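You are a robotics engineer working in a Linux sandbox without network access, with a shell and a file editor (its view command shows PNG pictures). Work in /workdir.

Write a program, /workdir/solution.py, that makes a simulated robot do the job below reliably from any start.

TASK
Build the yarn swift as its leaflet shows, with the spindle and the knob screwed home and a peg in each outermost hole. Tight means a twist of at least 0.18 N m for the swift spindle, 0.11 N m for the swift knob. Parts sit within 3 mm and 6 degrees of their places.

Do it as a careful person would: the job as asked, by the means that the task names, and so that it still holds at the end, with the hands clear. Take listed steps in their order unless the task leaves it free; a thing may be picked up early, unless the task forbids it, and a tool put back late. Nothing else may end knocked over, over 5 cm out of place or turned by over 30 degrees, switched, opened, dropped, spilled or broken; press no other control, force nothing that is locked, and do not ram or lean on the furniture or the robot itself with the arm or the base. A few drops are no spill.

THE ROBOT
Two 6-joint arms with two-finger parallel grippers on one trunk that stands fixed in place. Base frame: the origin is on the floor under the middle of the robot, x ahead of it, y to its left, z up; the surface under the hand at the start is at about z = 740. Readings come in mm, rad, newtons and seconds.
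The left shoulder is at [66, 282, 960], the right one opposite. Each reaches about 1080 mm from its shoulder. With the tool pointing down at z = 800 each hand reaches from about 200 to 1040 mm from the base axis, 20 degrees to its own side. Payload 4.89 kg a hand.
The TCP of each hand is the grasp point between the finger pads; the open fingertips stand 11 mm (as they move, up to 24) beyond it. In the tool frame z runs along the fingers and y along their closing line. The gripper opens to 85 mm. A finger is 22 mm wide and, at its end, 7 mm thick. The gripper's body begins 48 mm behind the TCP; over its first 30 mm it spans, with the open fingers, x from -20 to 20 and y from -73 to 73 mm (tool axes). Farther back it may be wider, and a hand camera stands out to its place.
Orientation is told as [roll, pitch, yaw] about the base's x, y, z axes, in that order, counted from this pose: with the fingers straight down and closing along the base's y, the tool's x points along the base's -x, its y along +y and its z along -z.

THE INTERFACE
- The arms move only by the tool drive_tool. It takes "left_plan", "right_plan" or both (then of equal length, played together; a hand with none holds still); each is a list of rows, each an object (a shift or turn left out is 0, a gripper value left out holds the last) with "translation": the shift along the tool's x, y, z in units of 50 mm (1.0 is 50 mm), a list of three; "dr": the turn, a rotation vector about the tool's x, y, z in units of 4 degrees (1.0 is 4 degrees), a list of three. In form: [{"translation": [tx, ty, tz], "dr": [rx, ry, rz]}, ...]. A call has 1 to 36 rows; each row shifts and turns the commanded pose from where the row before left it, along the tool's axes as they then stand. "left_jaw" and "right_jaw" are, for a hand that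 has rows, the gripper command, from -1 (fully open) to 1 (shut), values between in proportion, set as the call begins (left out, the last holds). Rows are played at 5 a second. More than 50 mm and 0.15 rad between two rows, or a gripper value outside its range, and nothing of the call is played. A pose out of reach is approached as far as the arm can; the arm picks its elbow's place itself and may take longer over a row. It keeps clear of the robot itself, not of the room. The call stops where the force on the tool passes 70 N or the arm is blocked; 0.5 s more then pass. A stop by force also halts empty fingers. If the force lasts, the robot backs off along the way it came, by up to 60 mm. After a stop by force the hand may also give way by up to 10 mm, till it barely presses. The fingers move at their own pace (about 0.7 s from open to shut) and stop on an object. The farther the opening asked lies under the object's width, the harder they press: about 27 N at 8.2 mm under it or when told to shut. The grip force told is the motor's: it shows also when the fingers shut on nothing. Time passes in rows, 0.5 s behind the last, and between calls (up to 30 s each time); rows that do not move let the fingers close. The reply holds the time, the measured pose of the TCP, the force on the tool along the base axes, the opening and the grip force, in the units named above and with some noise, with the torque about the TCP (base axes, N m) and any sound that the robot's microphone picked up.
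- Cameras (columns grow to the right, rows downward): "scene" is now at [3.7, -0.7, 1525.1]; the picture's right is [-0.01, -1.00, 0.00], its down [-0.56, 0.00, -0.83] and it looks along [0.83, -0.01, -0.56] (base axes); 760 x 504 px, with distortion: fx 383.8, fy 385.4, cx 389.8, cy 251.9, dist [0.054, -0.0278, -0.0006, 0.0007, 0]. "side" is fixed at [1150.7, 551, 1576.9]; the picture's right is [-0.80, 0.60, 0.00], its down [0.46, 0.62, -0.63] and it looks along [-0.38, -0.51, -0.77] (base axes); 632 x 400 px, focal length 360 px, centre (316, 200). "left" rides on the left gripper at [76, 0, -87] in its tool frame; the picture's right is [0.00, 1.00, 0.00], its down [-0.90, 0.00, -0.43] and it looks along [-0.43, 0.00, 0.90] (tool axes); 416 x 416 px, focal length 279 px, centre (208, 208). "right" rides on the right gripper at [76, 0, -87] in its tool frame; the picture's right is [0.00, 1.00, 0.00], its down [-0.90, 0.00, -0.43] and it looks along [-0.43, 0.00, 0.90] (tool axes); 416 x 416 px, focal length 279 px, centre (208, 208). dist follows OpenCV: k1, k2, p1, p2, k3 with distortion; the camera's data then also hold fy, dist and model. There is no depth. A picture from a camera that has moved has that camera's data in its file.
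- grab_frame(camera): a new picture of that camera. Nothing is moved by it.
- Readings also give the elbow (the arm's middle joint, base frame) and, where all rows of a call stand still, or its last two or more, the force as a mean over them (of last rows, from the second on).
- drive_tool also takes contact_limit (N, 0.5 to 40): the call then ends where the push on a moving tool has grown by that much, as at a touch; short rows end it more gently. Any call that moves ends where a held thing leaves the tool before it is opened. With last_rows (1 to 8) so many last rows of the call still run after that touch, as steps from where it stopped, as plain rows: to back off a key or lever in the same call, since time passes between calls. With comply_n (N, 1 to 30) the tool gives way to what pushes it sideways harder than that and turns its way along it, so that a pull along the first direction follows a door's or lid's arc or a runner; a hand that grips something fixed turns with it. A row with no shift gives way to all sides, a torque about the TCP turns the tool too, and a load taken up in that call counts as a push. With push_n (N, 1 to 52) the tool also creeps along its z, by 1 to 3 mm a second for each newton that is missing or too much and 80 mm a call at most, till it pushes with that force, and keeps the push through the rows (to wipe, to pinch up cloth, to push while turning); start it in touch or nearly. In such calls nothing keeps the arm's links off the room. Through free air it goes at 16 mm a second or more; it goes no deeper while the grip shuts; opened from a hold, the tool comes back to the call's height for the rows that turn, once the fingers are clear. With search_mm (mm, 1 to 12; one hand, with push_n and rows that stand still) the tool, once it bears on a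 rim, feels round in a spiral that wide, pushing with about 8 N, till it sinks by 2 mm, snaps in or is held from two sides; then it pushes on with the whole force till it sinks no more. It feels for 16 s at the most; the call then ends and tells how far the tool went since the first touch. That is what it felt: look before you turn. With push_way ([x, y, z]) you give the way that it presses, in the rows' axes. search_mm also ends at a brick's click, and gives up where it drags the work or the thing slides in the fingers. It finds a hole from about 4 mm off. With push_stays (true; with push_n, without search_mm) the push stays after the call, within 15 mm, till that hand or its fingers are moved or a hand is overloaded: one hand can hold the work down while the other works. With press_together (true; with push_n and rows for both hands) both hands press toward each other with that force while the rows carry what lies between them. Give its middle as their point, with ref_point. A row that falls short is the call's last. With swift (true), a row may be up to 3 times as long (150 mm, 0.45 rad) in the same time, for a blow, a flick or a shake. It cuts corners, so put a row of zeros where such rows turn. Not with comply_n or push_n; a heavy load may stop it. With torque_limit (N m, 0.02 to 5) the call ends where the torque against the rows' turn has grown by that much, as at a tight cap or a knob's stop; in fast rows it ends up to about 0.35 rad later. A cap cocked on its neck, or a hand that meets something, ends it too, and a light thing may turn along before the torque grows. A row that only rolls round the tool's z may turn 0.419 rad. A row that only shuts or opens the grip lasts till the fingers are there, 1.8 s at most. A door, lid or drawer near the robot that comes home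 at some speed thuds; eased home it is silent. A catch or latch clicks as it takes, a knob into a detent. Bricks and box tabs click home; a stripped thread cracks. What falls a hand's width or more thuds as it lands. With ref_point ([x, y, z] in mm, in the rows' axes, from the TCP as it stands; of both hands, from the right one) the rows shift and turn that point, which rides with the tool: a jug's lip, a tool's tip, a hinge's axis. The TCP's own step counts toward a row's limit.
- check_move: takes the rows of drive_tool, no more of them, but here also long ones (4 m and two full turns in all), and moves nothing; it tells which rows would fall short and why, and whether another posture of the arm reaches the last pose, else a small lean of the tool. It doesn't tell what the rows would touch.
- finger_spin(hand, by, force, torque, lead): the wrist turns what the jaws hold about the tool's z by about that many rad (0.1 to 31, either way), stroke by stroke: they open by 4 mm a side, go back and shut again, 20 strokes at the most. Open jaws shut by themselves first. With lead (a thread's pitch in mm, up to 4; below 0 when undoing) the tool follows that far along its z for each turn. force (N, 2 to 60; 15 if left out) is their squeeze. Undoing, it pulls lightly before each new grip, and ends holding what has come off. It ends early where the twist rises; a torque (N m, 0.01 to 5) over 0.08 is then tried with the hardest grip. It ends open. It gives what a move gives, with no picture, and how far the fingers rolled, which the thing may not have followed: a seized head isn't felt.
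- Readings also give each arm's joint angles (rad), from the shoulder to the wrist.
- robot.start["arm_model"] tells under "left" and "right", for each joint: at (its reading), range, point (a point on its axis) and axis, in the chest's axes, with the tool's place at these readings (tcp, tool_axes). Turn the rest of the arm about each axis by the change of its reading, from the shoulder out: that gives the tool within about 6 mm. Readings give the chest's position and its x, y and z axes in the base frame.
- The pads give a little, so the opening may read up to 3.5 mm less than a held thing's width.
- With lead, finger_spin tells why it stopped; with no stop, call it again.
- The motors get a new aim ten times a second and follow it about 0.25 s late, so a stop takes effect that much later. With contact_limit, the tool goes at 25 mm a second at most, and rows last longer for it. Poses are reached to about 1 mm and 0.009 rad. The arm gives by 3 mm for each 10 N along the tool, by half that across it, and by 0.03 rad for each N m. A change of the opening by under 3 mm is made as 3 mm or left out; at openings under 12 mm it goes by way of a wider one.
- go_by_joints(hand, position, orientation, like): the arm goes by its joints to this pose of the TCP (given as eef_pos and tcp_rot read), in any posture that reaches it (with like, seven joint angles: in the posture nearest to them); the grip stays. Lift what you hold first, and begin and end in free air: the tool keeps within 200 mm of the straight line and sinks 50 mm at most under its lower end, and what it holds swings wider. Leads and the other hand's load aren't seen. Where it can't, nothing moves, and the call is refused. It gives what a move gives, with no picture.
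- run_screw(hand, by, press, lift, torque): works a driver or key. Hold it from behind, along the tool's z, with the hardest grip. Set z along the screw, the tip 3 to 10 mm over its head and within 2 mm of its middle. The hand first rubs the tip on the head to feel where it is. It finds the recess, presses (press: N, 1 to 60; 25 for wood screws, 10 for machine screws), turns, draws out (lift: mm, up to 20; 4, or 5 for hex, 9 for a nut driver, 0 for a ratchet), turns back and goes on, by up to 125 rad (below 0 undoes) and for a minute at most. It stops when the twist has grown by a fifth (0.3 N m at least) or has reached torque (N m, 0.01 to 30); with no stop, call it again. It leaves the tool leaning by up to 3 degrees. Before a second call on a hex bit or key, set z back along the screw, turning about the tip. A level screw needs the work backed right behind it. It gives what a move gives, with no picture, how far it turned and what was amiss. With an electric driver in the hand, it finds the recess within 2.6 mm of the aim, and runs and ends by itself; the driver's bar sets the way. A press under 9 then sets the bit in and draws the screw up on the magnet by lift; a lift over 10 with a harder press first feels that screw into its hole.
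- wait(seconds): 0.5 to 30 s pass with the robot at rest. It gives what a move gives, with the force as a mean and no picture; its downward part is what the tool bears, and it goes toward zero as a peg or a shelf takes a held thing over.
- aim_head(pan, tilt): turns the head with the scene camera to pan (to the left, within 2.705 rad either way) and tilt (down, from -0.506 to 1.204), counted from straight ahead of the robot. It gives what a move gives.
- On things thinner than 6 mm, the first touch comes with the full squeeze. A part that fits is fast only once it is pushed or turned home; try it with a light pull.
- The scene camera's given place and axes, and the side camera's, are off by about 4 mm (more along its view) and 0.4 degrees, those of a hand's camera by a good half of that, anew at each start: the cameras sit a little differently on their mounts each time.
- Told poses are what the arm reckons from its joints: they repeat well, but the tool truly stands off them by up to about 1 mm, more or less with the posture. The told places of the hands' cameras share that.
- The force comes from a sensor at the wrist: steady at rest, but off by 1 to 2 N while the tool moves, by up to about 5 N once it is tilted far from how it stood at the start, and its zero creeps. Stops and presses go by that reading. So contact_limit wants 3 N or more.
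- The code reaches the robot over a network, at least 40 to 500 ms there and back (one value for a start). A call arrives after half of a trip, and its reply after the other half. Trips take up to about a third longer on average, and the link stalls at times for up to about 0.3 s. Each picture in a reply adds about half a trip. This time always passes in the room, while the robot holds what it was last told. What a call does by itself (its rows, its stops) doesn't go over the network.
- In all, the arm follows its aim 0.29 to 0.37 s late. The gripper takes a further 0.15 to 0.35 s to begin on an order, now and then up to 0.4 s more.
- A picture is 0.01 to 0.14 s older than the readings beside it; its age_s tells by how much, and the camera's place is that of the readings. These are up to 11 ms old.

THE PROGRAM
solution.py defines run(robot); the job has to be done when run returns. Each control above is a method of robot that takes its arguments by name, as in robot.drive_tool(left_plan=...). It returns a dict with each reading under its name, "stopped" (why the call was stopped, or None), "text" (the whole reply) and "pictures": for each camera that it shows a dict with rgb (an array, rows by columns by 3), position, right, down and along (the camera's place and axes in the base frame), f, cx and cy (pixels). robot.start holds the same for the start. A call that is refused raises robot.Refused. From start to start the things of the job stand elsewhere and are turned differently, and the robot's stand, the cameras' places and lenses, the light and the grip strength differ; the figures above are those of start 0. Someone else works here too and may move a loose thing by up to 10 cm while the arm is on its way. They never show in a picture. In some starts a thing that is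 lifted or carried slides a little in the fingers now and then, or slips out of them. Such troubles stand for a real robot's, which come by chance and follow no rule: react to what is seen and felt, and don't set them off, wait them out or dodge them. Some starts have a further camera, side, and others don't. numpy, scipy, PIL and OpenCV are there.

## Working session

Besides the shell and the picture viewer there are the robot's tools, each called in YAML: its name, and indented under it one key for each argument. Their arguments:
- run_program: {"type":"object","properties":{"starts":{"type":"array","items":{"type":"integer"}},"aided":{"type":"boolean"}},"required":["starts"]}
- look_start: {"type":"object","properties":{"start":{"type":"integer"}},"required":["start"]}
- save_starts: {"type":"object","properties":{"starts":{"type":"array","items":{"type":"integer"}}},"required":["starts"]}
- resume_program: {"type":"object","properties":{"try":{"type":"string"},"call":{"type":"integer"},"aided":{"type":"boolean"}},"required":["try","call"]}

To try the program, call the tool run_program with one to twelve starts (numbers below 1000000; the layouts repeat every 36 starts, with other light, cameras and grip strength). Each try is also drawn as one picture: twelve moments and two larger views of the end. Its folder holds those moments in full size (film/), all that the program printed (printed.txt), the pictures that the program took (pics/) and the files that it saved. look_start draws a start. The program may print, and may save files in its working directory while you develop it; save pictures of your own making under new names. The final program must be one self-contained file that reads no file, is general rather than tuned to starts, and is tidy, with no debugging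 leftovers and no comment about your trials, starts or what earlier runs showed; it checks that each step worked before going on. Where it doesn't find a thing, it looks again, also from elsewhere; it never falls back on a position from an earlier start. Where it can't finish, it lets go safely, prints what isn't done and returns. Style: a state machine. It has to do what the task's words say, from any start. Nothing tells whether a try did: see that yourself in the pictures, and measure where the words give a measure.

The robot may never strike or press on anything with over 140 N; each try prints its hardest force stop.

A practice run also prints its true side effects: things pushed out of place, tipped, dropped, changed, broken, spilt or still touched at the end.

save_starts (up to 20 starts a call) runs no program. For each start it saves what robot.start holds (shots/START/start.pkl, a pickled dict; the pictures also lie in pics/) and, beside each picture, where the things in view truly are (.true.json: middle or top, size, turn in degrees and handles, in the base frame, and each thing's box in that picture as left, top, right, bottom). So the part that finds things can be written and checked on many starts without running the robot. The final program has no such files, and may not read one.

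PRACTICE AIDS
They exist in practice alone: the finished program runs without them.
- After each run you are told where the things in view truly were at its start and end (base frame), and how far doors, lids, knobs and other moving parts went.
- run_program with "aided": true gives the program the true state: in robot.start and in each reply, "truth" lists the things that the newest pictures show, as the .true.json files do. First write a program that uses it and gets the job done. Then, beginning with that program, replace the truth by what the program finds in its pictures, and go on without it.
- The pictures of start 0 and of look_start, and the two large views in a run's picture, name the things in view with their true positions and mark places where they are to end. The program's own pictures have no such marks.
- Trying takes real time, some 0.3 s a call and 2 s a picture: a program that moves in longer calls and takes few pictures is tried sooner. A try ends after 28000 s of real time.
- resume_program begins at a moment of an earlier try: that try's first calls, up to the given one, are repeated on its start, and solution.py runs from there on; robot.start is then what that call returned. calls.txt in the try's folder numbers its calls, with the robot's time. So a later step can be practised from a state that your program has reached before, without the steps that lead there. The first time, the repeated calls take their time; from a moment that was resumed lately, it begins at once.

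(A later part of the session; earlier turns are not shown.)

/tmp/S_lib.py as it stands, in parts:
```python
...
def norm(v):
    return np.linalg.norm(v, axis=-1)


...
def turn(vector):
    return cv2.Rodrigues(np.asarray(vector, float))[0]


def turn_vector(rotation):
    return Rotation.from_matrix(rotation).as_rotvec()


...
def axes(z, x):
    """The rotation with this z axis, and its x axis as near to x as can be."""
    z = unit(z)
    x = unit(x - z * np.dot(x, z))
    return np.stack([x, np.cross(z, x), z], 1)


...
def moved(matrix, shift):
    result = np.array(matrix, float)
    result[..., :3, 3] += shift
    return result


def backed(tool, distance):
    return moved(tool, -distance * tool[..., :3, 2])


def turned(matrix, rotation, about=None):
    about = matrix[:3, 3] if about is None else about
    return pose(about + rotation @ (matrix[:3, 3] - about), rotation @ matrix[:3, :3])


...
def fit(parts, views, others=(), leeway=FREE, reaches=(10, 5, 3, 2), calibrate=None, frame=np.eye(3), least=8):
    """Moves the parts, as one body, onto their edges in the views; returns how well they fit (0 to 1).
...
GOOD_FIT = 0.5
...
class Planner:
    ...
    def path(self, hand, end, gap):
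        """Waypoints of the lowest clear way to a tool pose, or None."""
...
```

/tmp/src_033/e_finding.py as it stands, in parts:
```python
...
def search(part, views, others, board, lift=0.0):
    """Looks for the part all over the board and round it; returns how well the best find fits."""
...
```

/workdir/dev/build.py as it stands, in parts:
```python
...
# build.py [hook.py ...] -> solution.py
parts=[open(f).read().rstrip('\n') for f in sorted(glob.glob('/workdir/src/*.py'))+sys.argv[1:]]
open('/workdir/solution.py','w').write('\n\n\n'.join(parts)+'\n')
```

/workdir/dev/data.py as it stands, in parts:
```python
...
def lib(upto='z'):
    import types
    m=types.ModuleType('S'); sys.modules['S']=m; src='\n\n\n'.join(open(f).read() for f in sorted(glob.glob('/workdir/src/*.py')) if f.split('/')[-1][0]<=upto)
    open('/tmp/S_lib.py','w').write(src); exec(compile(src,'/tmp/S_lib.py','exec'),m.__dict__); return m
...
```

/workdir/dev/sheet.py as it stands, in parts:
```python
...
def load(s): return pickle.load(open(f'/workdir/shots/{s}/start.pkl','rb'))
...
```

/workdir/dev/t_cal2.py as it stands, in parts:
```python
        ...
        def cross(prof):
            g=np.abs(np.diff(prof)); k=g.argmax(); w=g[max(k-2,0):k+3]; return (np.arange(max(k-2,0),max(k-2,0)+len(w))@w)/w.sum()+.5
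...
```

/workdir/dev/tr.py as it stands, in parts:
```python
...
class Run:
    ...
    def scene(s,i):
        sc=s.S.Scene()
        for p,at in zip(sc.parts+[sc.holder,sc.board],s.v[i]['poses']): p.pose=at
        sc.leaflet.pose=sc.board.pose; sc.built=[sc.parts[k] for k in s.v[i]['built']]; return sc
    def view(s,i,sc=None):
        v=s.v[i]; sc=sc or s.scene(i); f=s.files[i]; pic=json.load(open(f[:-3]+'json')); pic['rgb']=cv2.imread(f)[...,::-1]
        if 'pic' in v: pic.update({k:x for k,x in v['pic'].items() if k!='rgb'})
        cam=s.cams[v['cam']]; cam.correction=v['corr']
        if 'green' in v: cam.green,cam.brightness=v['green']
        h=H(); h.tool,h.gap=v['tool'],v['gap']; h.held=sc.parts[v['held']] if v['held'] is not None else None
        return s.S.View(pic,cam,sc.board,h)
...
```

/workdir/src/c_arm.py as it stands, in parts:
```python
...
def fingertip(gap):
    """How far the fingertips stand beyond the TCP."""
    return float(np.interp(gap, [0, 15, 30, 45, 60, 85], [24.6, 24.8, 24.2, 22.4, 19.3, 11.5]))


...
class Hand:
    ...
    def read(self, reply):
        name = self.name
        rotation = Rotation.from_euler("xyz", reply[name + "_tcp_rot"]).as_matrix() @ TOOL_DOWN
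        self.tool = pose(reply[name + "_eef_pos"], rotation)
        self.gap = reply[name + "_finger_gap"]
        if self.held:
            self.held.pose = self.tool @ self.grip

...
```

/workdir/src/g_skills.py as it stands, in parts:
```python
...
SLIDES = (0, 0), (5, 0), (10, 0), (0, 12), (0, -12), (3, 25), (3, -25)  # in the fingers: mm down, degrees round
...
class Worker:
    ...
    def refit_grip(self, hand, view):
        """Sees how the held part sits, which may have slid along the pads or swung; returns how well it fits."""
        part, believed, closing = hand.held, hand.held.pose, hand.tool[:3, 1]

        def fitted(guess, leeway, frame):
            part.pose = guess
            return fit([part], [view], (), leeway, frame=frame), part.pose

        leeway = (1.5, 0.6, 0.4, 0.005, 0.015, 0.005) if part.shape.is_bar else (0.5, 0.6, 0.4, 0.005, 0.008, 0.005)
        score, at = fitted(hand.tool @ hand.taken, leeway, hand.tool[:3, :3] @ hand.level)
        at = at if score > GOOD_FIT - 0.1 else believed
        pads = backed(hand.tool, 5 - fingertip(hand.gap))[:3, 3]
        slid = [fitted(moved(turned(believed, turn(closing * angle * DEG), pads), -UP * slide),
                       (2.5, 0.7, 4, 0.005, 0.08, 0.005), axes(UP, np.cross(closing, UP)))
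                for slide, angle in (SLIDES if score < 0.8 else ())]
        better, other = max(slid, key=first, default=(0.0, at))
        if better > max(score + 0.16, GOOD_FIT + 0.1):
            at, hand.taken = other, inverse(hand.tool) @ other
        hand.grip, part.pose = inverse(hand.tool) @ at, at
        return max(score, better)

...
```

View /workdir/view/m.png

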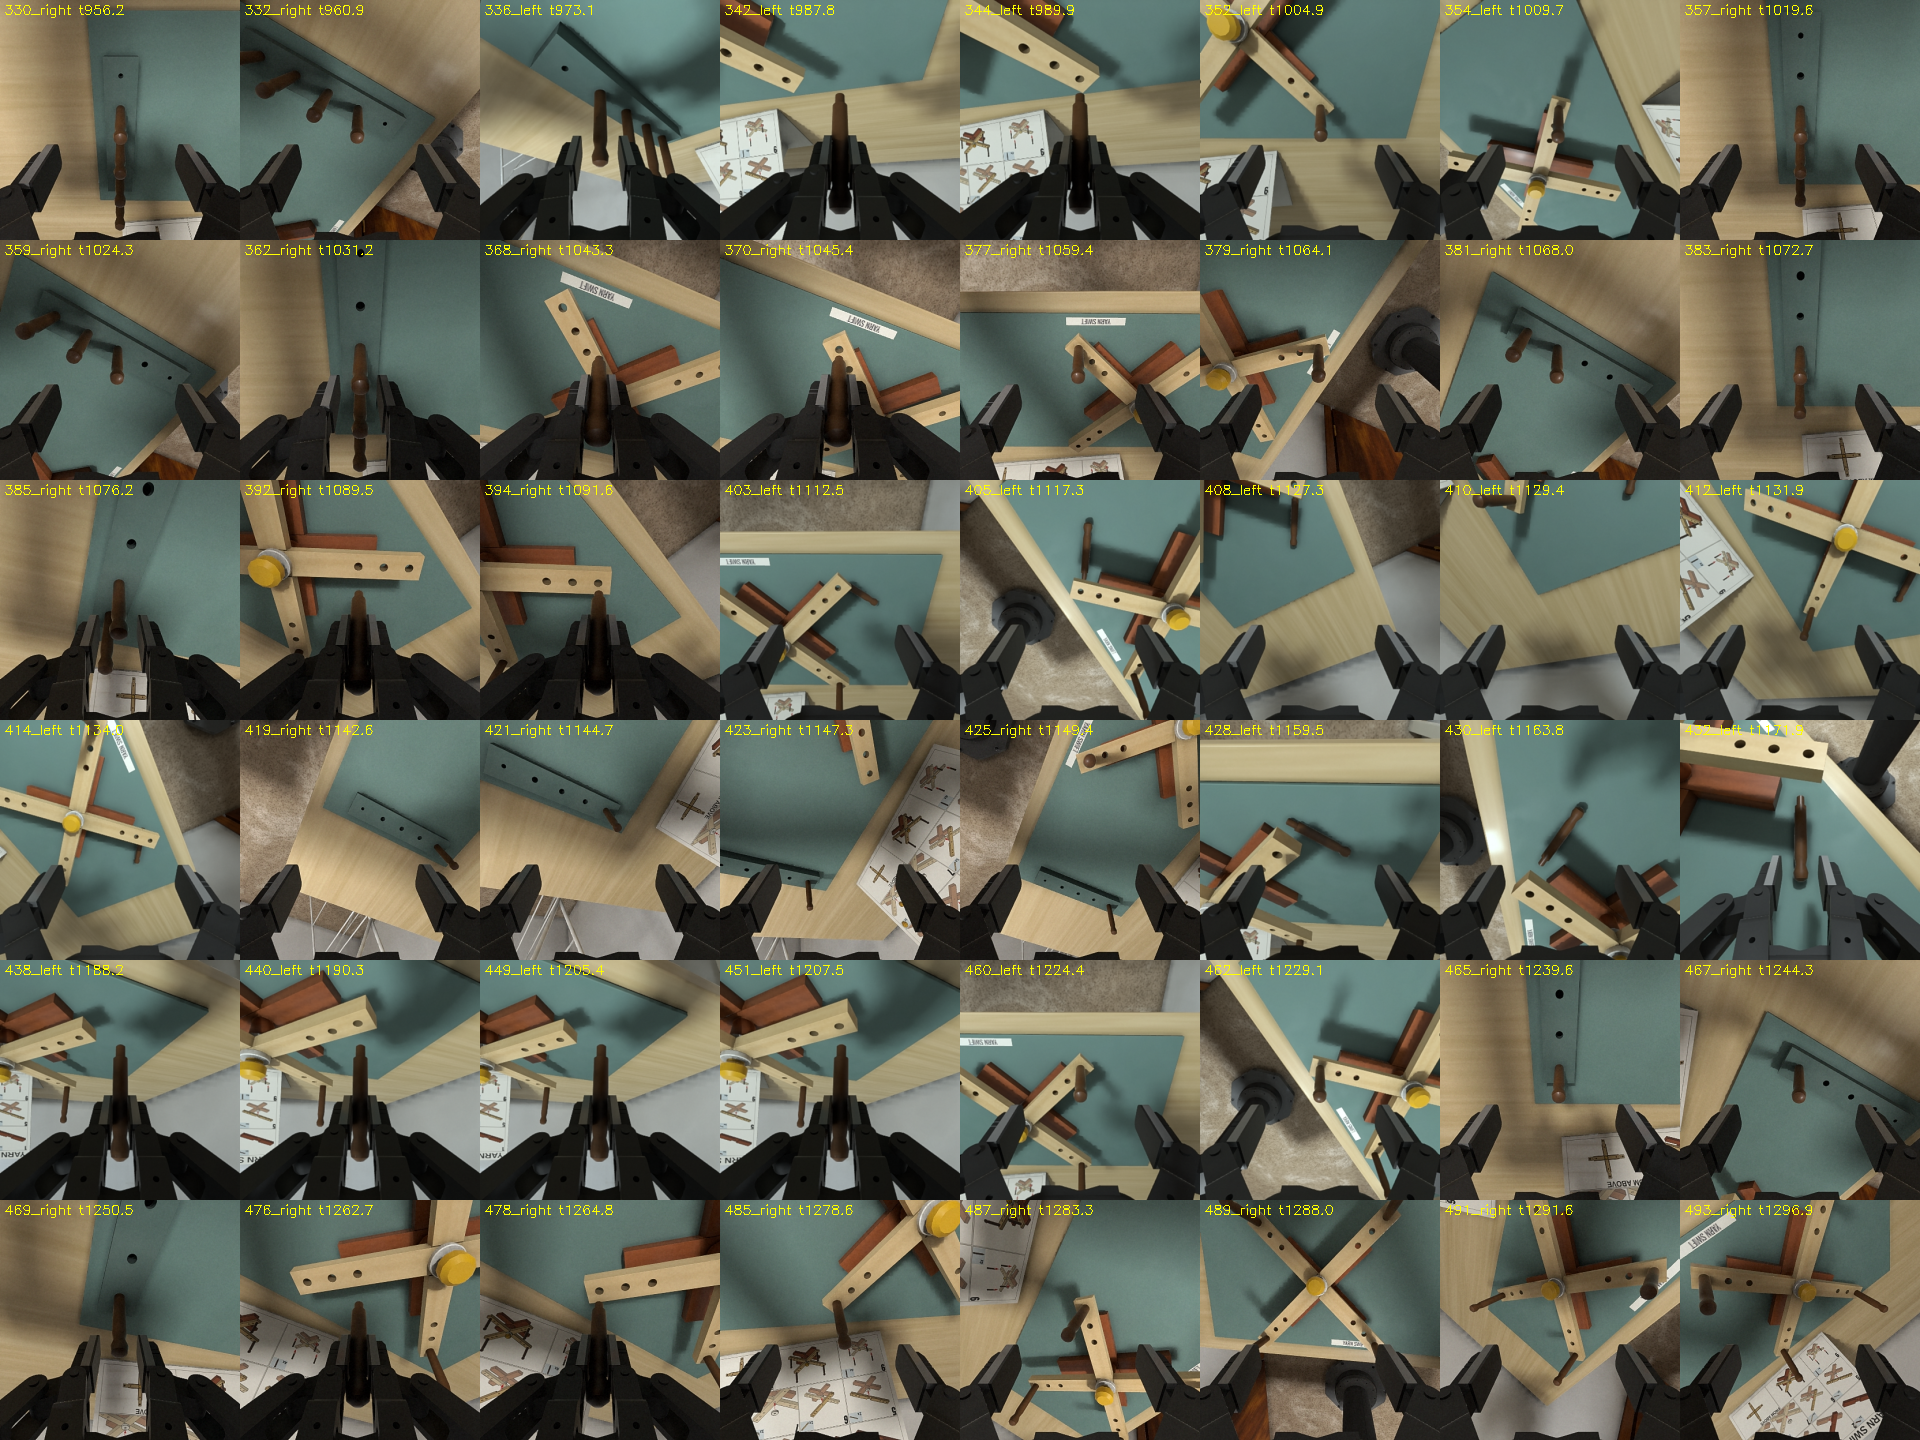

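View /workdir/runs/036_start303/film.png

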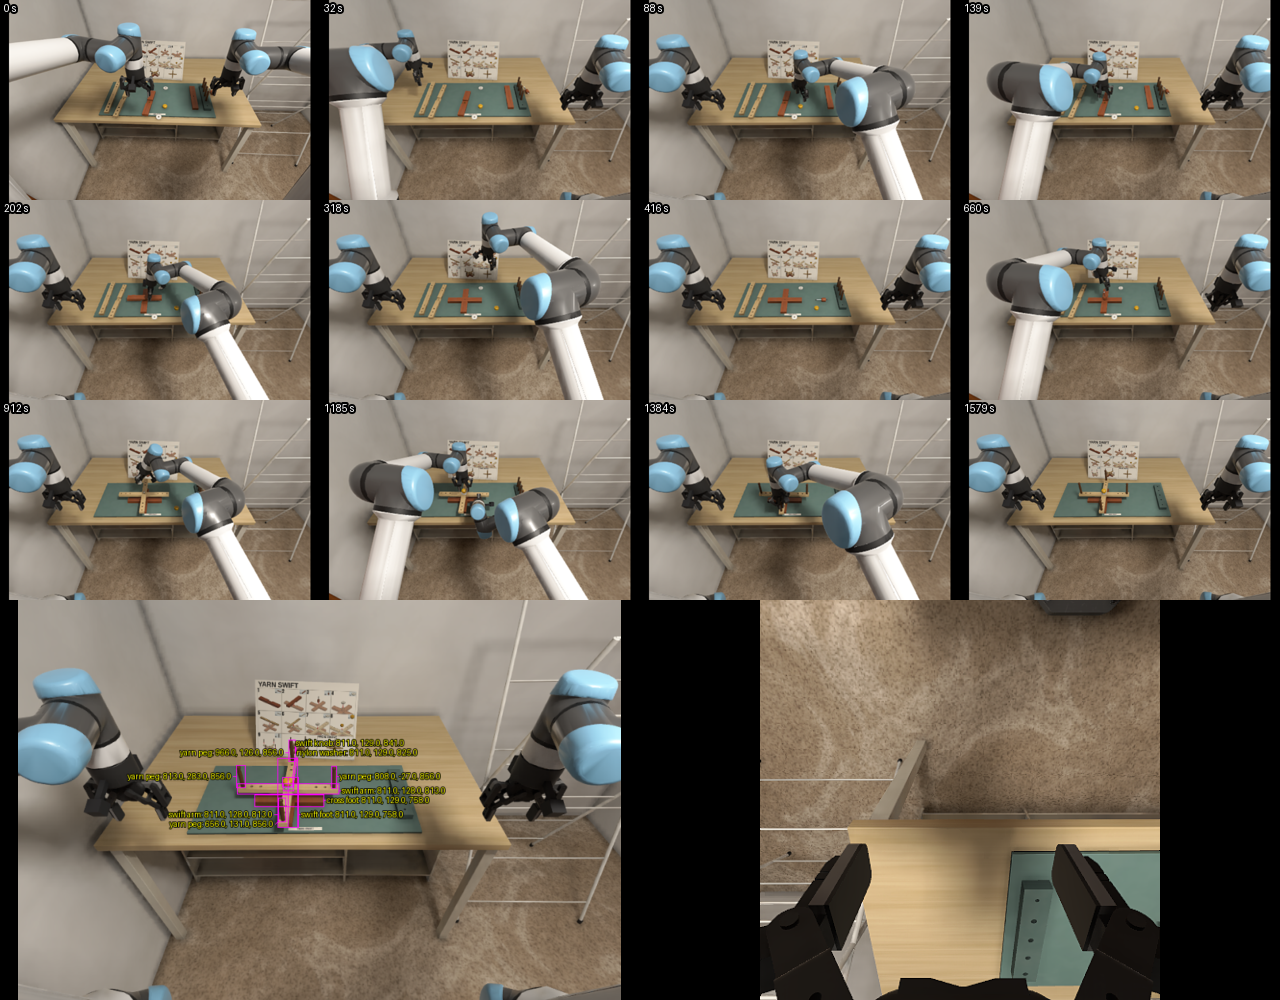

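```bash
cd /workdir && cp solution.py /tmp/solution_036.py && rm -rf /tmp/src_036 && cp -r src /tmp/src_036 && awk '$2>1074 && $2<1114' runs/036_start320/calls.txt | awk '{printf "%s:%s:%s ", $1,$2,substr($4,1,4)}'; cat > solution.py <<'EOF'
def run(robot):
    s = robot.start
    print([l for l in s['text'].split('\n') if l.startswith('right') or 'stop' in l or 'touch' in l or 'push' in l])
    for cam in ('right', 'scene'):
        r = robot.grab_frame(camera=cam)
        print([(t['name'], t['centre'], t.get('tilt'), t.get('yaw')) for t in r['truth'] if 'peg' in t['name'] or 'arm' in t['name']])
    try: robot.grab_frame(camera='side')
    except robot.Refused as e: print(e)
EOF
```

```text
339:1076.0:driv 340:1076.2:grab 341:1077.7:driv 342:1080.4:driv 343:1081.9:driv 344:1083.9:driv 345:1089.2:driv 346:1089.5:grab 347:1091.3:driv 348:1091.6:grab 349:1093.7:driv 350:1095.0:driv 351:1098.3:driv 352:1100.8:driv 353:1102.5:driv 354:1104.4:driv 355:1110.2:driv 356:1112.3:driv 357:1112.5:grab 
```

resume_program:
  try: "036_start320"
  call: 352
  aided: true

```text
start 320: the program ran to its end; ended at 1102 s after 3 calls; force stops 0; side effects: swift peg2 is still touched; picture: runs/037_start320/film.png
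truly, at the start (base frame, mm): swift foot middle [821.0, 101.0, 758.0], turned 76.0 degrees; cross foot middle [789.0, -178.0, 758.0], turned 0.0 degrees; nylon washer middle [604.0, 2.0, 751.0], turned 51.0 degrees; nylon washer middle [910.0, 166.0, 753.0], turned -173.0 degrees; swift arm middle [792.0, 332.0, 757.0], turned 0.0 degrees; swift arm middle [793.0, 407.0, 757.0], turned 0.0 degrees; yarn peg middle [738.0, -258.0, 806.0], turned -90.0 degrees; yarn peg middle [788.0, -258.0, 806.0], turned -90.0 degrees; yarn peg middle [838.0, -259.0, 806.0], turned -90.0 degrees; yarn peg middle [888.0, -259.0, 806.0], turned -90.0 degrees; swift spindle middle [691.0, -92.0, 763.0], turned -7.0 degrees; swift knob middle [622.0, 140.0, 760.0], turned -164.0 degrees; peg holder middle [788.0, -258.0, 760.0], turned -90.0 degrees; yarn swift project board middle [791.0, 77.0, 744.0], turned -90.0 degrees
truly, at the end (base frame, mm): swift foot middle [763.0, 157.0, 758.0], turned 45.0 degrees; cross foot middle [763.0, 157.0, 758.0], turned -45.0 degrees; nylon washer middle [763.0, 158.0, 801.0], turned 69.0 degrees; nylon washer middle [763.0, 157.0, 825.0], turned -174.0 degrees; swift arm middle [763.0, 157.0, 813.0], turned 45.0 degrees; swift arm middle [763.0, 157.0, 813.0], turned -46.0 degrees; yarn peg middle [872.0, 267.0, 857.0], turned -56.0 degrees; yarn peg middle [651.0, 50.0, 857.0], turned -70.0 degrees; yarn peg middle [654.0, 268.0, 862.0], turned -59.0 degrees; yarn peg middle [889.0, -258.0, 806.0], turned -90.0 degrees; swift spindle middle [763.0, 157.0, 796.0], turned -35.0 degrees; swift knob middle [763.0, 157.0, 841.0], turned -158.0 degrees; yarn swift project board middle [792.0, 78.0, 744.0], turned -90.0 degrees
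['right_eef_pos: [653.2, 266.5, 884.4]', 'right_tcp_rot: [0.0, -0.054, 0.815]', 'right_wrist_force: [-1.1, -0.2, 1.6]', 'right_wrist_torque: [0.12, -0.07, 0.01]', 'right_finger_gap: 13.7', 'right_gripper_force: 35.3', 'right_joint angles: [0.709, 1.178, 0.0, 0.4, 1.63, 1.566, -0.106]', 'right_elbow: [353.2, -158.9, 1122.9]', "right joints allow a turn about the tool's z of: [3.142, -2.967]"]
[('swift arm', [763.0, 157.0, 813.0], 2, 45.0), ('swift arm', [763.0, 157.0, 813.0], 177, -46.0), ('yarn peg', [872.0, 267.0, 857.0], 2, -56.0), ('yarn peg', [651.0, 50.0, 857.0], 2, -70.0), ('yarn peg', [654.0, 268.0, 862.0], 5, -59.0), ('yarn peg', [889.0, -258.0, 806.0], 0, -90.0)]
[('swift arm', [763.0, 157.0, 813.0], 3, 45.0), ('swift arm', [763.0, 157.0, 813.0], 177, -46.0), ('yarn peg', [872.0, 267.0, 857.0], 3, -56.0), ('yarn peg', [651.0, 50.0, 857.0], 3, -70.0), ('yarn peg', [654.0, 268.0, 862.0], 5, -59.0), ('yarn peg', [889.0, -258.0, 806.0], 0, -90.0)]
```

```bash
cd /workdir && cp /tmp/solution_036.py solution.py && d=$(ls -d runs/037_start320) && ls $d/pics && python - <<'EOF'
import cv2,glob,numpy as np,json
fs=sorted(glob.glob('/workdir/runs/037_start320/pics/*.png'))
ims=[]
for f in ['/workdir/runs/036_start320/pics/394_right.png']+fs:
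    im=cv2.imread(f); j=json.load(open(f[:-3]+'json'))
    d=np.array([652,265,835.])-j['position']; z=d@j['along']
    x,y=int(j['cx']+j['f']*(d@j['right'])/z),int(j['cy']+j['f']*(d@j['down'])/z)
    h=120 if 'right' in f else 50
    im=np.pad(im,((h,h),(h,h),(0,0)))[y:y+2*h,x:x+2*h]
    ims.append(cv2.resize(im,(480,480),interpolation=cv2.INTER_CUBIC))
cv2.imwrite('/workdir/view/m.png',np.hstack(ims))
EOF
```

```text
400_right.json
400_right.png
401_scene.json
401_scene.png
402_side.json
402_side.png
```

View /workdir/view/m.png

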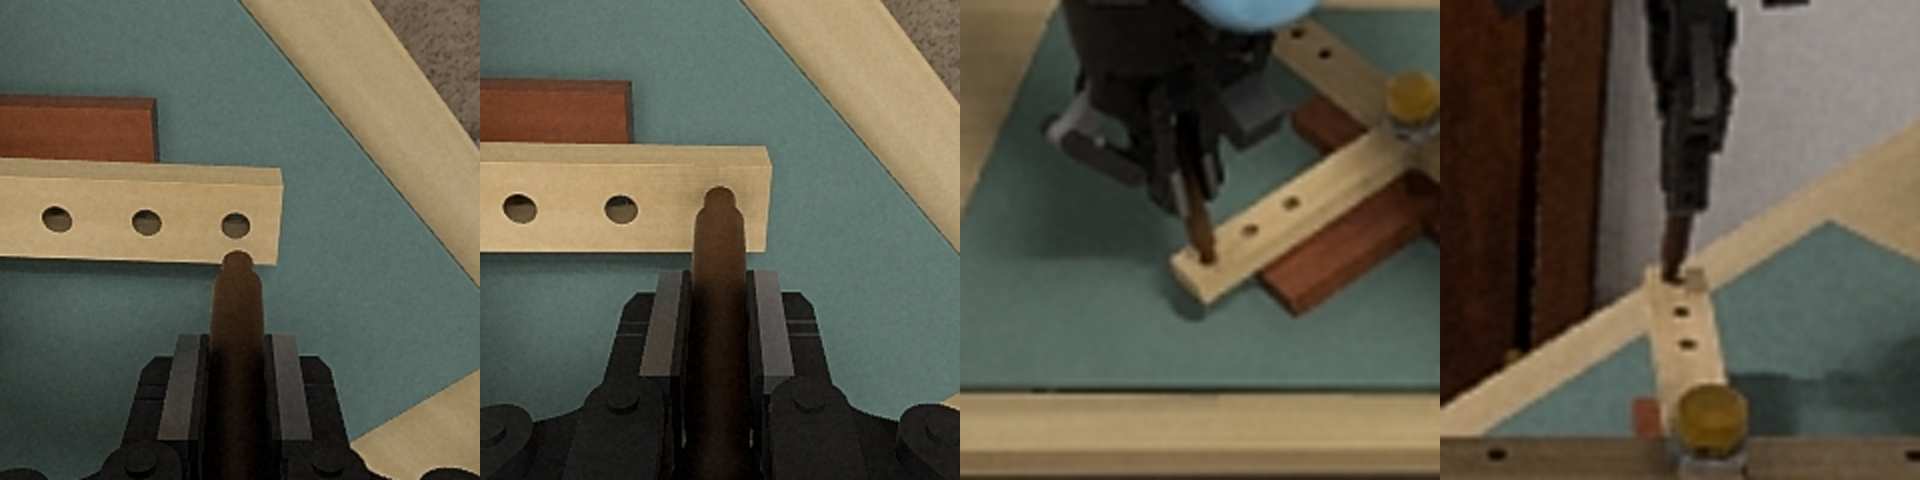

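```bash
cd /workdir && cmp solution.py /tmp/solution_036.py && python - <<'EOF'
import glob,re,numpy as np
np.set_printoptions(precision=1,suppress=True,linewidth=170)
num=lambda s:np.array(s.split(),float)
rows=[]
for f in sorted(glob.glob('runs/0[23][24678]_start*/trace.txt')):
    name=f.split('/')[1]
    if name[:3] not in ('026','027','028','032'): continue
    st=None; L=open(f).read().split('\n')
    for i,l in enumerate(L):
        m=re.search(r'== (\w+)',l)
        if m: st=m.group(1)
        m=re.search(r'pick peg \w+ lean(\S+)',l)
        if m: lean=m.group(1)
        m=re.search(r'v(\d+) .*grip change \[(.*?)\] \[(.*?)\] score (\S+) +\| truth-est \[(.*?)\] tilt(\d+)',l)
        if m and st=='PEGS':
            nxt=[x for x in L[i:i+8] if 'came down' in x or 'touched True' in x]
            rows.append((name,int(m.group(1)),lean,num(m.group(2)),num(m.group(3)),float(m.group(4)),num(m.group(5)),int(m.group(6)),[re.sub(r'^\[.*?\] +','',x) for x in nxt]))
print(len(rows),'z err pct',np.percentile([r[6][2] for r in rows],[0,2,10,50,90,98,100]),'scores',np.percentile([r[5]*100 for r in rows],[0,2,10,50,90]))
for r in rows:
    if np.abs(r[3]).max()>1.5 or np.abs(r[4]).max()>1 or abs(r[6][2])>2 or r[7]>1: print(*r)
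EOF
sed -n '/^def fit(/,/^def /p' src/d_pictures.py src/e_finding.py | head -70
```

```text
188 z err pct [-2.3 -0.7 -0.3  0.3  1.   1.3  5.2] scores [49.  54.5 62.  77.  84. ]
026_start61 128 -90 [-0.2  0.2  0.2] [-0.   0.4 -0.1] 0.92 [-0.3  0.  -0.8] 90 ['lower to 748.6: touched True z 756.5']
027_start71 107 -45 [1.4 0.2 0.1] [-0.   0.6  0. ] 0.77 [ 1.1  0.3 -2.3] 0 ['came down True -3.9']
027_start87 104 -30 [0.4 1.8 0.5] [ 0. -0.  0.] 0.88 [-0.3 -0.8  0.5] 0 ['lower to 851.8: touched True z 862.4', 'came down True -1.3']
027_start93 210 0 [0.5 0.5 0.5] [1.2 0.  0. ] 0.65 [ 0.1 -0.8  0.6] 0 ['came down True -4.7']
032_start121 109 0 [1.  0.4 0.8] [1.2 0.  0. ] 0.74 [ 0.3 -0.5  1. ] 0 ['lower to 851.2: touched True z 860.6', 'came down True -4.1']
032_start122 90 -15 [ 0.3 -1.1  1.1] [-0.  -1.3  0. ] 0.81 [-0.4  1.   1.2] 0 ['lower to 852.5: touched True z 859.5', 'came down True -2.8']
032_start126 109 -15 [0.5 0.3 0.9] [ 0.1 -1.1 -0. ] 0.83 [ 0.3 -0.   1. ] 0 ['came down True -3.8']
032_start130 99 0 [ 2.1 -0.3  5.8] [-0.  -6.2 -0.1] 0.81 [1.8 0.5 5.2] 0 ['came down True -3.3']
def fit(parts, views, others=(), leeway=FREE, reaches=(10, 5, 3, 2), calibrate=None, frame=np.eye(3), least=8):
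    """Moves the parts, as one body, onto their edges in the views; returns how well they fit (0 to 1).

    The leeway counts along the axes of frame, and edges are sought within each of the reaches
    (pixels) in turn. With calibrate, that camera's mounting is fitted along with the parts.
    A fit that rests on fewer than least edge points counts for nothing.
    """
    parts, others = list(parts), [other for other in others if other not in parts and other.pose is not None]
    mounting = [2, 2, 5] + [0.005] * 3 if calibrate else [1e-6] * 6
    basis = np.kron(np.eye(4), frame)
    stiffness = basis @ np.diag(np.array([*leeway, *mounting], float) ** -2) @ basis.T
    total = np.zeros(12)
    for reach in reaches:
        matches = [match for match in (Match(view, parts, others, reach) for view in views) if match.size]
        if sum(match.size for match in matches) < least:
            return 0.0
        for scale in (0.9 * reach, 0.6 * reach, 0.4 * reach):
            middle = parts[0].position
            normal, right = map(sum, zip(*(match.equations(middle, scale) for match in matches)))
            step = np.linalg.solve(normal + stiffness, right - stiffness @ total)
            total += step
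            change = moved(turned(np.eye(4), turn(step[3:6]), middle), step[:3])
            for part in parts:
                part.pose = change @ part.pose
            for match in matches:
                match.points = carry(change, match.points)
            if calibrate:
                calibrate.correction = calibrate.correction @ pose(step[6:9], turn(step[9:]))
    support = np.concatenate([np.minimum(match.plain / 0.5, 1) / (1 + (match.errors() / 1.5) ** 4)
                              for match in matches])
    telling = np.concatenate([match.telling for match in matches])
    detail = (support[telling].sum() + 3) / (telling.sum() + 3)
    return float(support[~telling].sum() / ((~telling).sum() + 3) * (0.65 + 0.35 * detail))
# --------------------------------------------------------------------------
# Finding things whose place is not known
# --------------------------------------------------------------------------

GOOD_FIT = 0.5
FAINT_FIT = 0.33  # what a part still reaches against a ground of its own colour


def ground(board, point):
```

```bash
cd /workdir && export OMP_NUM_THREADS=1 OPENBLAS_NUM_THREADS=1 && cat > dev/t_peggrip.py <<'EOF'
import sys,glob,re; sys.path.insert(0,'/workdir/dev')
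import data, tr, numpy as np
np.set_printoptions(precision=1,suppress=True,linewidth=200)
S=data.lib()
names=[f.split('/')[-2] for f in sorted(glob.glob('/workdir/runs/0[23][28]_start*/trace.pkl')) if f.split('/')[-2][:3] in ('028','032')]
for name in names:
    R=tr.Run(S,name)
    for l in open(R.dir+'/trace.txt'):
        m=re.search(r'v(\d+) .*grip change',l)
        if not m: continue
        i=int(m.group(1))-1; v=R.v[i]
        if v['held'] is None or not 4<=v['held']<8: continue
        sc=R.scene(i); view=R.view(i,sc); part=sc.parts[v['held']]; believed=part.pose; tool=v['tool']; closing=tool[:3,1]
        if abs(believed[2,2])<0.9: continue
        def fitted(guess,leeway,frame):
            part.pose=guess; s=S.fit([part],[view],(),leeway,frame=frame); p=part.pose
            return s,(p[:3,3]-believed[:3,3])[2],S.turn_vector(p[:3,:3]@believed[:3,:3].T)@closing/S.DEG
        fr=S.axes(S.UP,np.cross(closing,S.UP))
        base=fitted(believed,(0.5,0.6,0.4,0.005,0.008,0.005),fr)
        pads=S.backed(tool,5-S.fingertip(v['gap']))[:3,3]
        out=[fitted(S.moved(S.turned(believed,S.turn(closing*a*S.DEG),pads),-S.UP*sl),(2.5,0.7,4,0.005,0.08,0.005),fr) for sl,a in S.SLIDES[:3]]
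        sw=fitted(believed,(1.0,0.7,0.4,0.005,0.04,0.005),fr)
        if max(o[0] for o in out)>base[0]+0.08:
            print(name,i,'base %.2f z%.1f a%.1f'%base,'| swing %.2f z%.1f a%.1f'%sw,'|',' ; '.join('%.2f z%.1f a%.1f'%o for o in out),flush=True)
EOF
time timeout 560 python dev/t_peggrip.py
```

```text
028_start103 92 base 0.69 z0.3 a0.2 | swing 0.69 z0.1 a0.6 | 0.72 z0.7 a0.1 ; 0.68 z-6.6 a-3.6 ; 0.79 z-9.5 a-5.2
028_start103 99 base 0.73 z0.2 a0.0 | swing 0.67 z0.1 a0.1 | 0.73 z0.3 a-0.1 ; 0.81 z-7.6 a-5.6 ; 0.81 z-8.4 a-5.1
028_start103 113 base 0.68 z0.2 a0.2 | swing 0.70 z0.2 a0.6 | 0.73 z1.5 a-0.2 ; 0.79 z-8.1 a-5.9 ; 0.78 z-9.3 a-5.4
028_start105 113 base 0.68 z-0.5 a-0.0 | swing 0.70 z-0.6 a-0.7 | 0.79 z-1.9 a0.3 ; 0.69 z-5.4 a-3.0 ; 0.74 z-9.1 a-8.6
028_start111 110 base 0.65 z-0.8 a-0.7 | swing 0.68 z-0.4 a-2.1 | 0.65 z-2.1 a-1.1 ; 0.65 z-3.2 a-0.6 ; 0.77 z-10.2 a-4.4
028_start73 101 base 0.70 z-0.6 a-0.5 | swing 0.67 z-0.2 a-1.0 | 0.64 z-0.7 a-0.7 ; 0.78 z-5.9 a-2.2 ; 0.68 z-7.9 a-2.2
032_start120 123 base 0.68 z-0.1 a0.2 | swing 0.65 z-0.2 a-1.2 | 0.64 z-1.6 a-0.6 ; 0.61 z-2.7 a-0.2 ; 0.78 z-10.8 a-3.9
032_start120 130 base 0.72 z-0.1 a0.2 | swing 0.69 z-0.5 a-1.7 | 0.77 z-1.7 a-1.2 ; 0.83 z-6.2 a-3.1 ; 0.77 z-9.9 a-6.1
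032_start121 94 base 0.64 z-0.2 a-0.1 | swing 0.63 z0.0 a0.2 | 0.63 z-0.1 a0.4 ; 0.66 z-1.7 a0.1 ; 0.78 z-10.1 a-5.0
032_start122 103 base 0.75 z-0.4 a-0.3 | swing 0.75 z-0.2 a-0.7 | 0.78 z-0.5 a-0.6 ; 0.83 z-6.6 a-3.4 ; 0.84 z-7.7 a-2.8
032_start125 103 base 0.64 z-0.5 a-0.6 | swing 0.67 z-0.2 a-1.5 | 0.67 z-0.5 a-0.9 ; 0.72 z-6.6 a-4.5 ; 0.73 z-9.7 a-6.1
032_start128 87 base 0.67 z0.0 a0.2 | swing 0.68 z-0.1 a0.1 | 0.67 z-0.7 a0.7 ; 0.71 z-6.4 a-3.2 ; 0.77 z-8.4 a-4.1
032_start128 112 base 0.49 z0.1 a0.1 | swing 0.56 z0.0 a-0.2 | 0.49 z-3.9 a3.3 ; 0.53 z-8.2 a-0.2 ; 0.60 z-11.6 a-0.7
032_start130 112 base 0.65 z0.0 a-0.0 | swing 0.64 z0.0 a-0.0 | 0.65 z0.3 a-0.1 ; 0.74 z-6.8 a-3.8 ; 0.77 z-10.0 a-5.7
032_start131 113 base 0.63 z-0.2 a-0.5 | swing 0.66 z-0.2 a-1.6 | 0.66 z-0.6 a-1.3 ; 0.73 z-6.4 a-4.2 ; 0.75 z-9.9 a-6.5
032_start133 140 base 0.73 z-0.1 a-0.3 | swing 0.73 z0.0 a-0.6 | 0.72 z0.8 a-1.0 ; 0.85 z-7.7 a-5.5 ; 0.81 z-8.2 a-5.2
real	0m6.690s
user	0m6.035s
sys	0m0.220s
```

```bash
cd /workdir && export OMP_NUM_THREADS=1 OPENBLAS_NUM_THREADS=1 && cat > dev/t_peggrip2.py <<'EOF'
import sys,glob,re,collections; sys.path.insert(0,'/workdir/dev')
import data, tr, numpy as np
np.set_printoptions(precision=2,suppress=True,linewidth=200)
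S=data.lib()
names=[f.split('/')[-2] for f in sorted(glob.glob('/workdir/runs/0[23][278]_start*/trace.pkl')) if f.split('/')[-2][:3] in ('027','028','032')]
G=collections.defaultdict(list)
for name in names:
    R=tr.Run(S,name)
    for l in open(R.dir+'/trace.txt'):
        m=re.search(r'v(\d+) .*grip change',l)
        if not m: continue
        i=int(m.group(1))-1; v=R.v[i]
        if v['held'] is None: continue
        sc=R.scene(i); view=R.view(i,sc); part=sc.parts[v['held']]; true=part.pose; tool=v['tool']; closing=tool[:3,1]
        if part.shape.is_bar or abs(true[2,2])<0.9: continue
        pads=S.backed(tool,5-S.fingertip(v['gap']))[:3,3]; fr=S.axes(S.UP,np.cross(closing,S.UP))
        for sl0,a0 in ((0,0),(3,0),(6,0),(10,0),(0,8),(0,-8)) if part.shape is S.PEG else ((0,0),):
            believed=S.moved(S.turned(true,S.turn(-closing*a0*S.DEG),pads),S.UP*sl0)
            def fitted(guess,leeway):
                part.pose=guess; return S.fit([part],[view],(),leeway,frame=fr),part.pose
            base=fitted(believed,(0.5,0.6,0.4,0.005,0.008,0.005))
            best=max([fitted(S.moved(S.turned(believed,S.turn(closing*a*S.DEG),pads),-S.UP*sl),(2.5,0.7,4,0.005,0.08,0.005)) for sl,a in S.SLIDES],key=S.first)
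            G[part.name,sl0,a0].append((best[0]-base[0],base[0],best[1][2,3]-true[2,3]))
for k,v in G.items():
    v=np.array(v); print(k,len(v),'gain',np.percentile(v[:,0],[0,10,50,90,98,100]),'base',np.percentile(v[:,1],[0,10,50,90]),'z err of best',np.percentile(v[:,2],[0,10,50,90,100]))
EOF
time timeout 560 python dev/t_peggrip2.py
```

```text
('knob', 0, 0) 47 gain [-0.    0.01  0.03  0.07  0.13  0.2 ] base [0.6  0.65 0.77 0.87] z err of best [-3.21 -1.39 -0.35  0.63  1.17]
('spindle', 0, 0) 36 gain [-0.04 -0.01  0.02  0.09  0.22  0.24] base [0.4  0.54 0.76 0.83] z err of best [-9.5  -6.14 -0.23  0.64  1.18]
('washer', 0, 0) 71 gain [-0.01  0.01  0.04  0.08  0.09  0.11] base [0.62 0.68 0.75 0.83] z err of best [-3.06 -1.76 -1.03  0.23  0.77]
('peg', 0, 0) 141 gain [-0.14 -0.01  0.03  0.11  0.14  0.17] base [0.49 0.61 0.74 0.83] z err of best [-11.59  -9.52  -2.03   0.27   1.07]
('peg', 3, 0) 141 gain [-0.11  0.01  0.18  0.29  0.33  0.4 ] base [0.34 0.46 0.59 0.75] z err of best [-9.81 -8.71 -1.54  0.54  4.46]
('peg', 6, 0) 141 gain [0.08 0.2  0.33 0.43 0.5  0.55] base [0.21 0.35 0.42 0.52] z err of best [-6.61 -2.3   0.19  2.96  7.32]
('peg', 10, 0) 141 gain [0.19 0.37 0.49 0.59 0.68 0.8 ] base [0.06 0.18 0.27 0.38] z err of best [-2.74 -1.79 -0.07  4.46  6.03]
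('peg', 0, 8) 141 gain [0.07 0.22 0.43 0.58 0.64 0.73] base [0.02 0.17 0.32 0.6 ] z err of best [-12.39  -9.12  -1.93   0.01   1.21]
('peg', 0, -8) 141 gain [0.08 0.2  0.41 0.52 0.59 0.6 ] base [0.14 0.21 0.33 0.62] z err of best [-10.58  -8.67  -1.61   0.58   3.18]
real	1m2.930s
user	1m1.731s
sys	0m0.385s
```

```bash
cd /workdir && export OMP_NUM_THREADS=1 OPENBLAS_NUM_THREADS=1 && cat > dev/t_slides.py <<'EOF'
import sys,glob,re,collections; sys.path.insert(0,'/workdir/dev')
import data, tr, numpy as np
np.set_printoptions(precision=1,suppress=True,linewidth=200)
S=data.lib()
num=lambda s:np.array(s.split(),float)
names=[f.split('/')[-2] for f in sorted(glob.glob('/workdir/runs/0[23][2678]_start*/trace.pkl')) if f.split('/')[-2][:3] in ('026','027','028','032')]
n=0
for name in names:
    R=tr.Run(S,name); L=open(R.dir+'/trace.txt').read().split('\n')
    for k,l in enumerate(L):
        m=re.search(r'v(\d+) .*grip change \[(.*?)\] \[(.*?)\] score (\S+) +\| truth-est \[(.*?)\] tilt(\d+)',l)
        if not m: continue
        i=int(m.group(1))-1; v=R.v[i]
        if v['held'] is None: continue
        sc=R.scene(i); view=R.view(i,sc); part=sc.parts[v['held']]; believed=part.pose; tool=v['tool']; closing=tool[:3,1]
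        if part.shape.is_bar: continue
        n+=1
        pads=S.backed(tool,5-S.fingertip(v['gap']))[:3,3]; fr=S.axes(S.UP,np.cross(closing,S.UP))
        def fitted(guess,leeway):
            part.pose=guess; return S.fit([part],[view],(),leeway,frame=fr),part.pose
        base=fitted(believed,(0.5,0.6,0.4,0.005,0.008,0.005))
        if base[0]>=0.8: continue
        best=max([fitted(S.moved(S.turned(believed,S.turn(closing*a*S.DEG),pads),-S.UP*sl),(2.5,0.7,4,0.005,0.08,0.005)) for sl,a in S.SLIDES],key=S.first)
        T=[t for t in v['truth'] if t['name'].split()[-1]==part.name]; t=min(T,key=lambda t:S.norm(np.array(t['centre'])-believed[:3,3]))
        e=np.array(t['centre'])-believed[:3,3]
        if best[0]-base[0]>0.14 or abs(e[2])>2.5:
            print(name,i,part.name,'base %.2f best %.2f gain %.2f'%(base[0],best[0],best[0]-base[0]),'truth-believed',e,'tilt',t['tilt'],'truth-best',np.array(t['centre'])-best[1][:3,3],[re.sub(r'^\[.*?\] +','',x) for x in L[k:k+8] if 'came down' in x],flush=True)
print(n)
EOF
time timeout 560 python dev/t_slides.py
```

```text
026_start58 36 spindle base 0.50 best 0.64 gain 0.14 truth-believed [-0.3 -0.2  0.2] tilt 0 truth-best [0.7 3.2 4.1] ['came down True -4.5']
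026_start68 49 spindle base 0.51 best 0.80 gain 0.29 truth-believed [ 0.8  0.4 -3.8] tilt 1 truth-best [0.3 0.8 0.8] ['came down True -0.7']
027_start70 115 peg base 0.64 best 0.80 gain 0.15 truth-believed [ 0.4  0.9 -0.5] tilt 1 truth-best [-0.3  0.1 10.1] ['came down True -4.3']
027_start71 106 peg base 0.72 best 0.84 gain 0.11 truth-believed [ 0.2 -0.1 -3.3] tilt 0 truth-best [ 1.2  0.4 -0.6] ['came down True -3.9']
027_start89 22 knob base 0.64 best 0.84 gain 0.20 truth-believed [ 0.6 -0.3  1.6] tilt 5 truth-best [0.1 0.6 0.5] []
027_start91 36 spindle base 0.43 best 0.65 gain 0.22 truth-believed [ 0.1  0.  -1.3] tilt 0 truth-best [1.8 2.4 8.2] ['came down True 0.5']
032_start121 94 peg base 0.64 best 0.78 gain 0.14 truth-believed [0.4 1.  0.5] tilt 0 truth-best [-0.9 -0.1 10.6] ['came down True -3.4']
032_start130 98 peg base 0.64 best 0.81 gain 0.17 truth-believed [-0.1 -0.4 -0.6] tilt 0 truth-best [1.8 0.5 5.2] ['came down True -3.3']
032_start131 35 spindle base 0.63 best 0.82 gain 0.19 truth-believed [-1.2  0.3 -3.1] tilt 90 truth-best [-0.6  1.   1.1] []
032_start131 41 spindle base 0.76 best 0.84 gain 0.08 truth-believed [-0.1  0.1 -3. ] tilt 1 truth-best [-0.3 -0.7  0.5] ['came down True 0.6']
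032_start133 53 spindle base 0.40 best 0.64 gain 0.24 truth-believed [0.5 0.3 1.5] tilt 0 truth-best [2.4 2.1 1. ] ['came down True -1.8']
407
real	0m30.460s
user	0m29.454s
sys	0m0.556s
```

```bash
cd /workdir && python - <<'EOF'
def rep(f,a,b):
    f='/workdir/src/'+f; s=open(f).read(); assert s.count(a)==1,(f,a); open(f,'w').write(s.replace(a,b))
rep('g_skills.py',"""        if better > max(score + 0.16, GOOD_FIT + 0.1):
""","""        doubt = 0.16 if part.shape.is_bar else 0.25  # a round part looks much the same anywhere along the line of sight
        if better > max(score + doubt, GOOD_FIT + 0.1):
""")
EOF
python dev/build.py && awk 'length>120' solution.py | wc -l && diff /tmp/solution_036.py solution.py; python -c "import solution" && echo imports
```

```text
0
1884c1884,1885
<         if better > max(score + 0.16, GOOD_FIT + 0.1):
---
>         doubt = 0.16 if part.shape.is_bar else 0.25  # a round part looks much the same anywhere along the line of sight
>         if better > max(score + doubt, GOOD_FIT + 0.1):
imports
```

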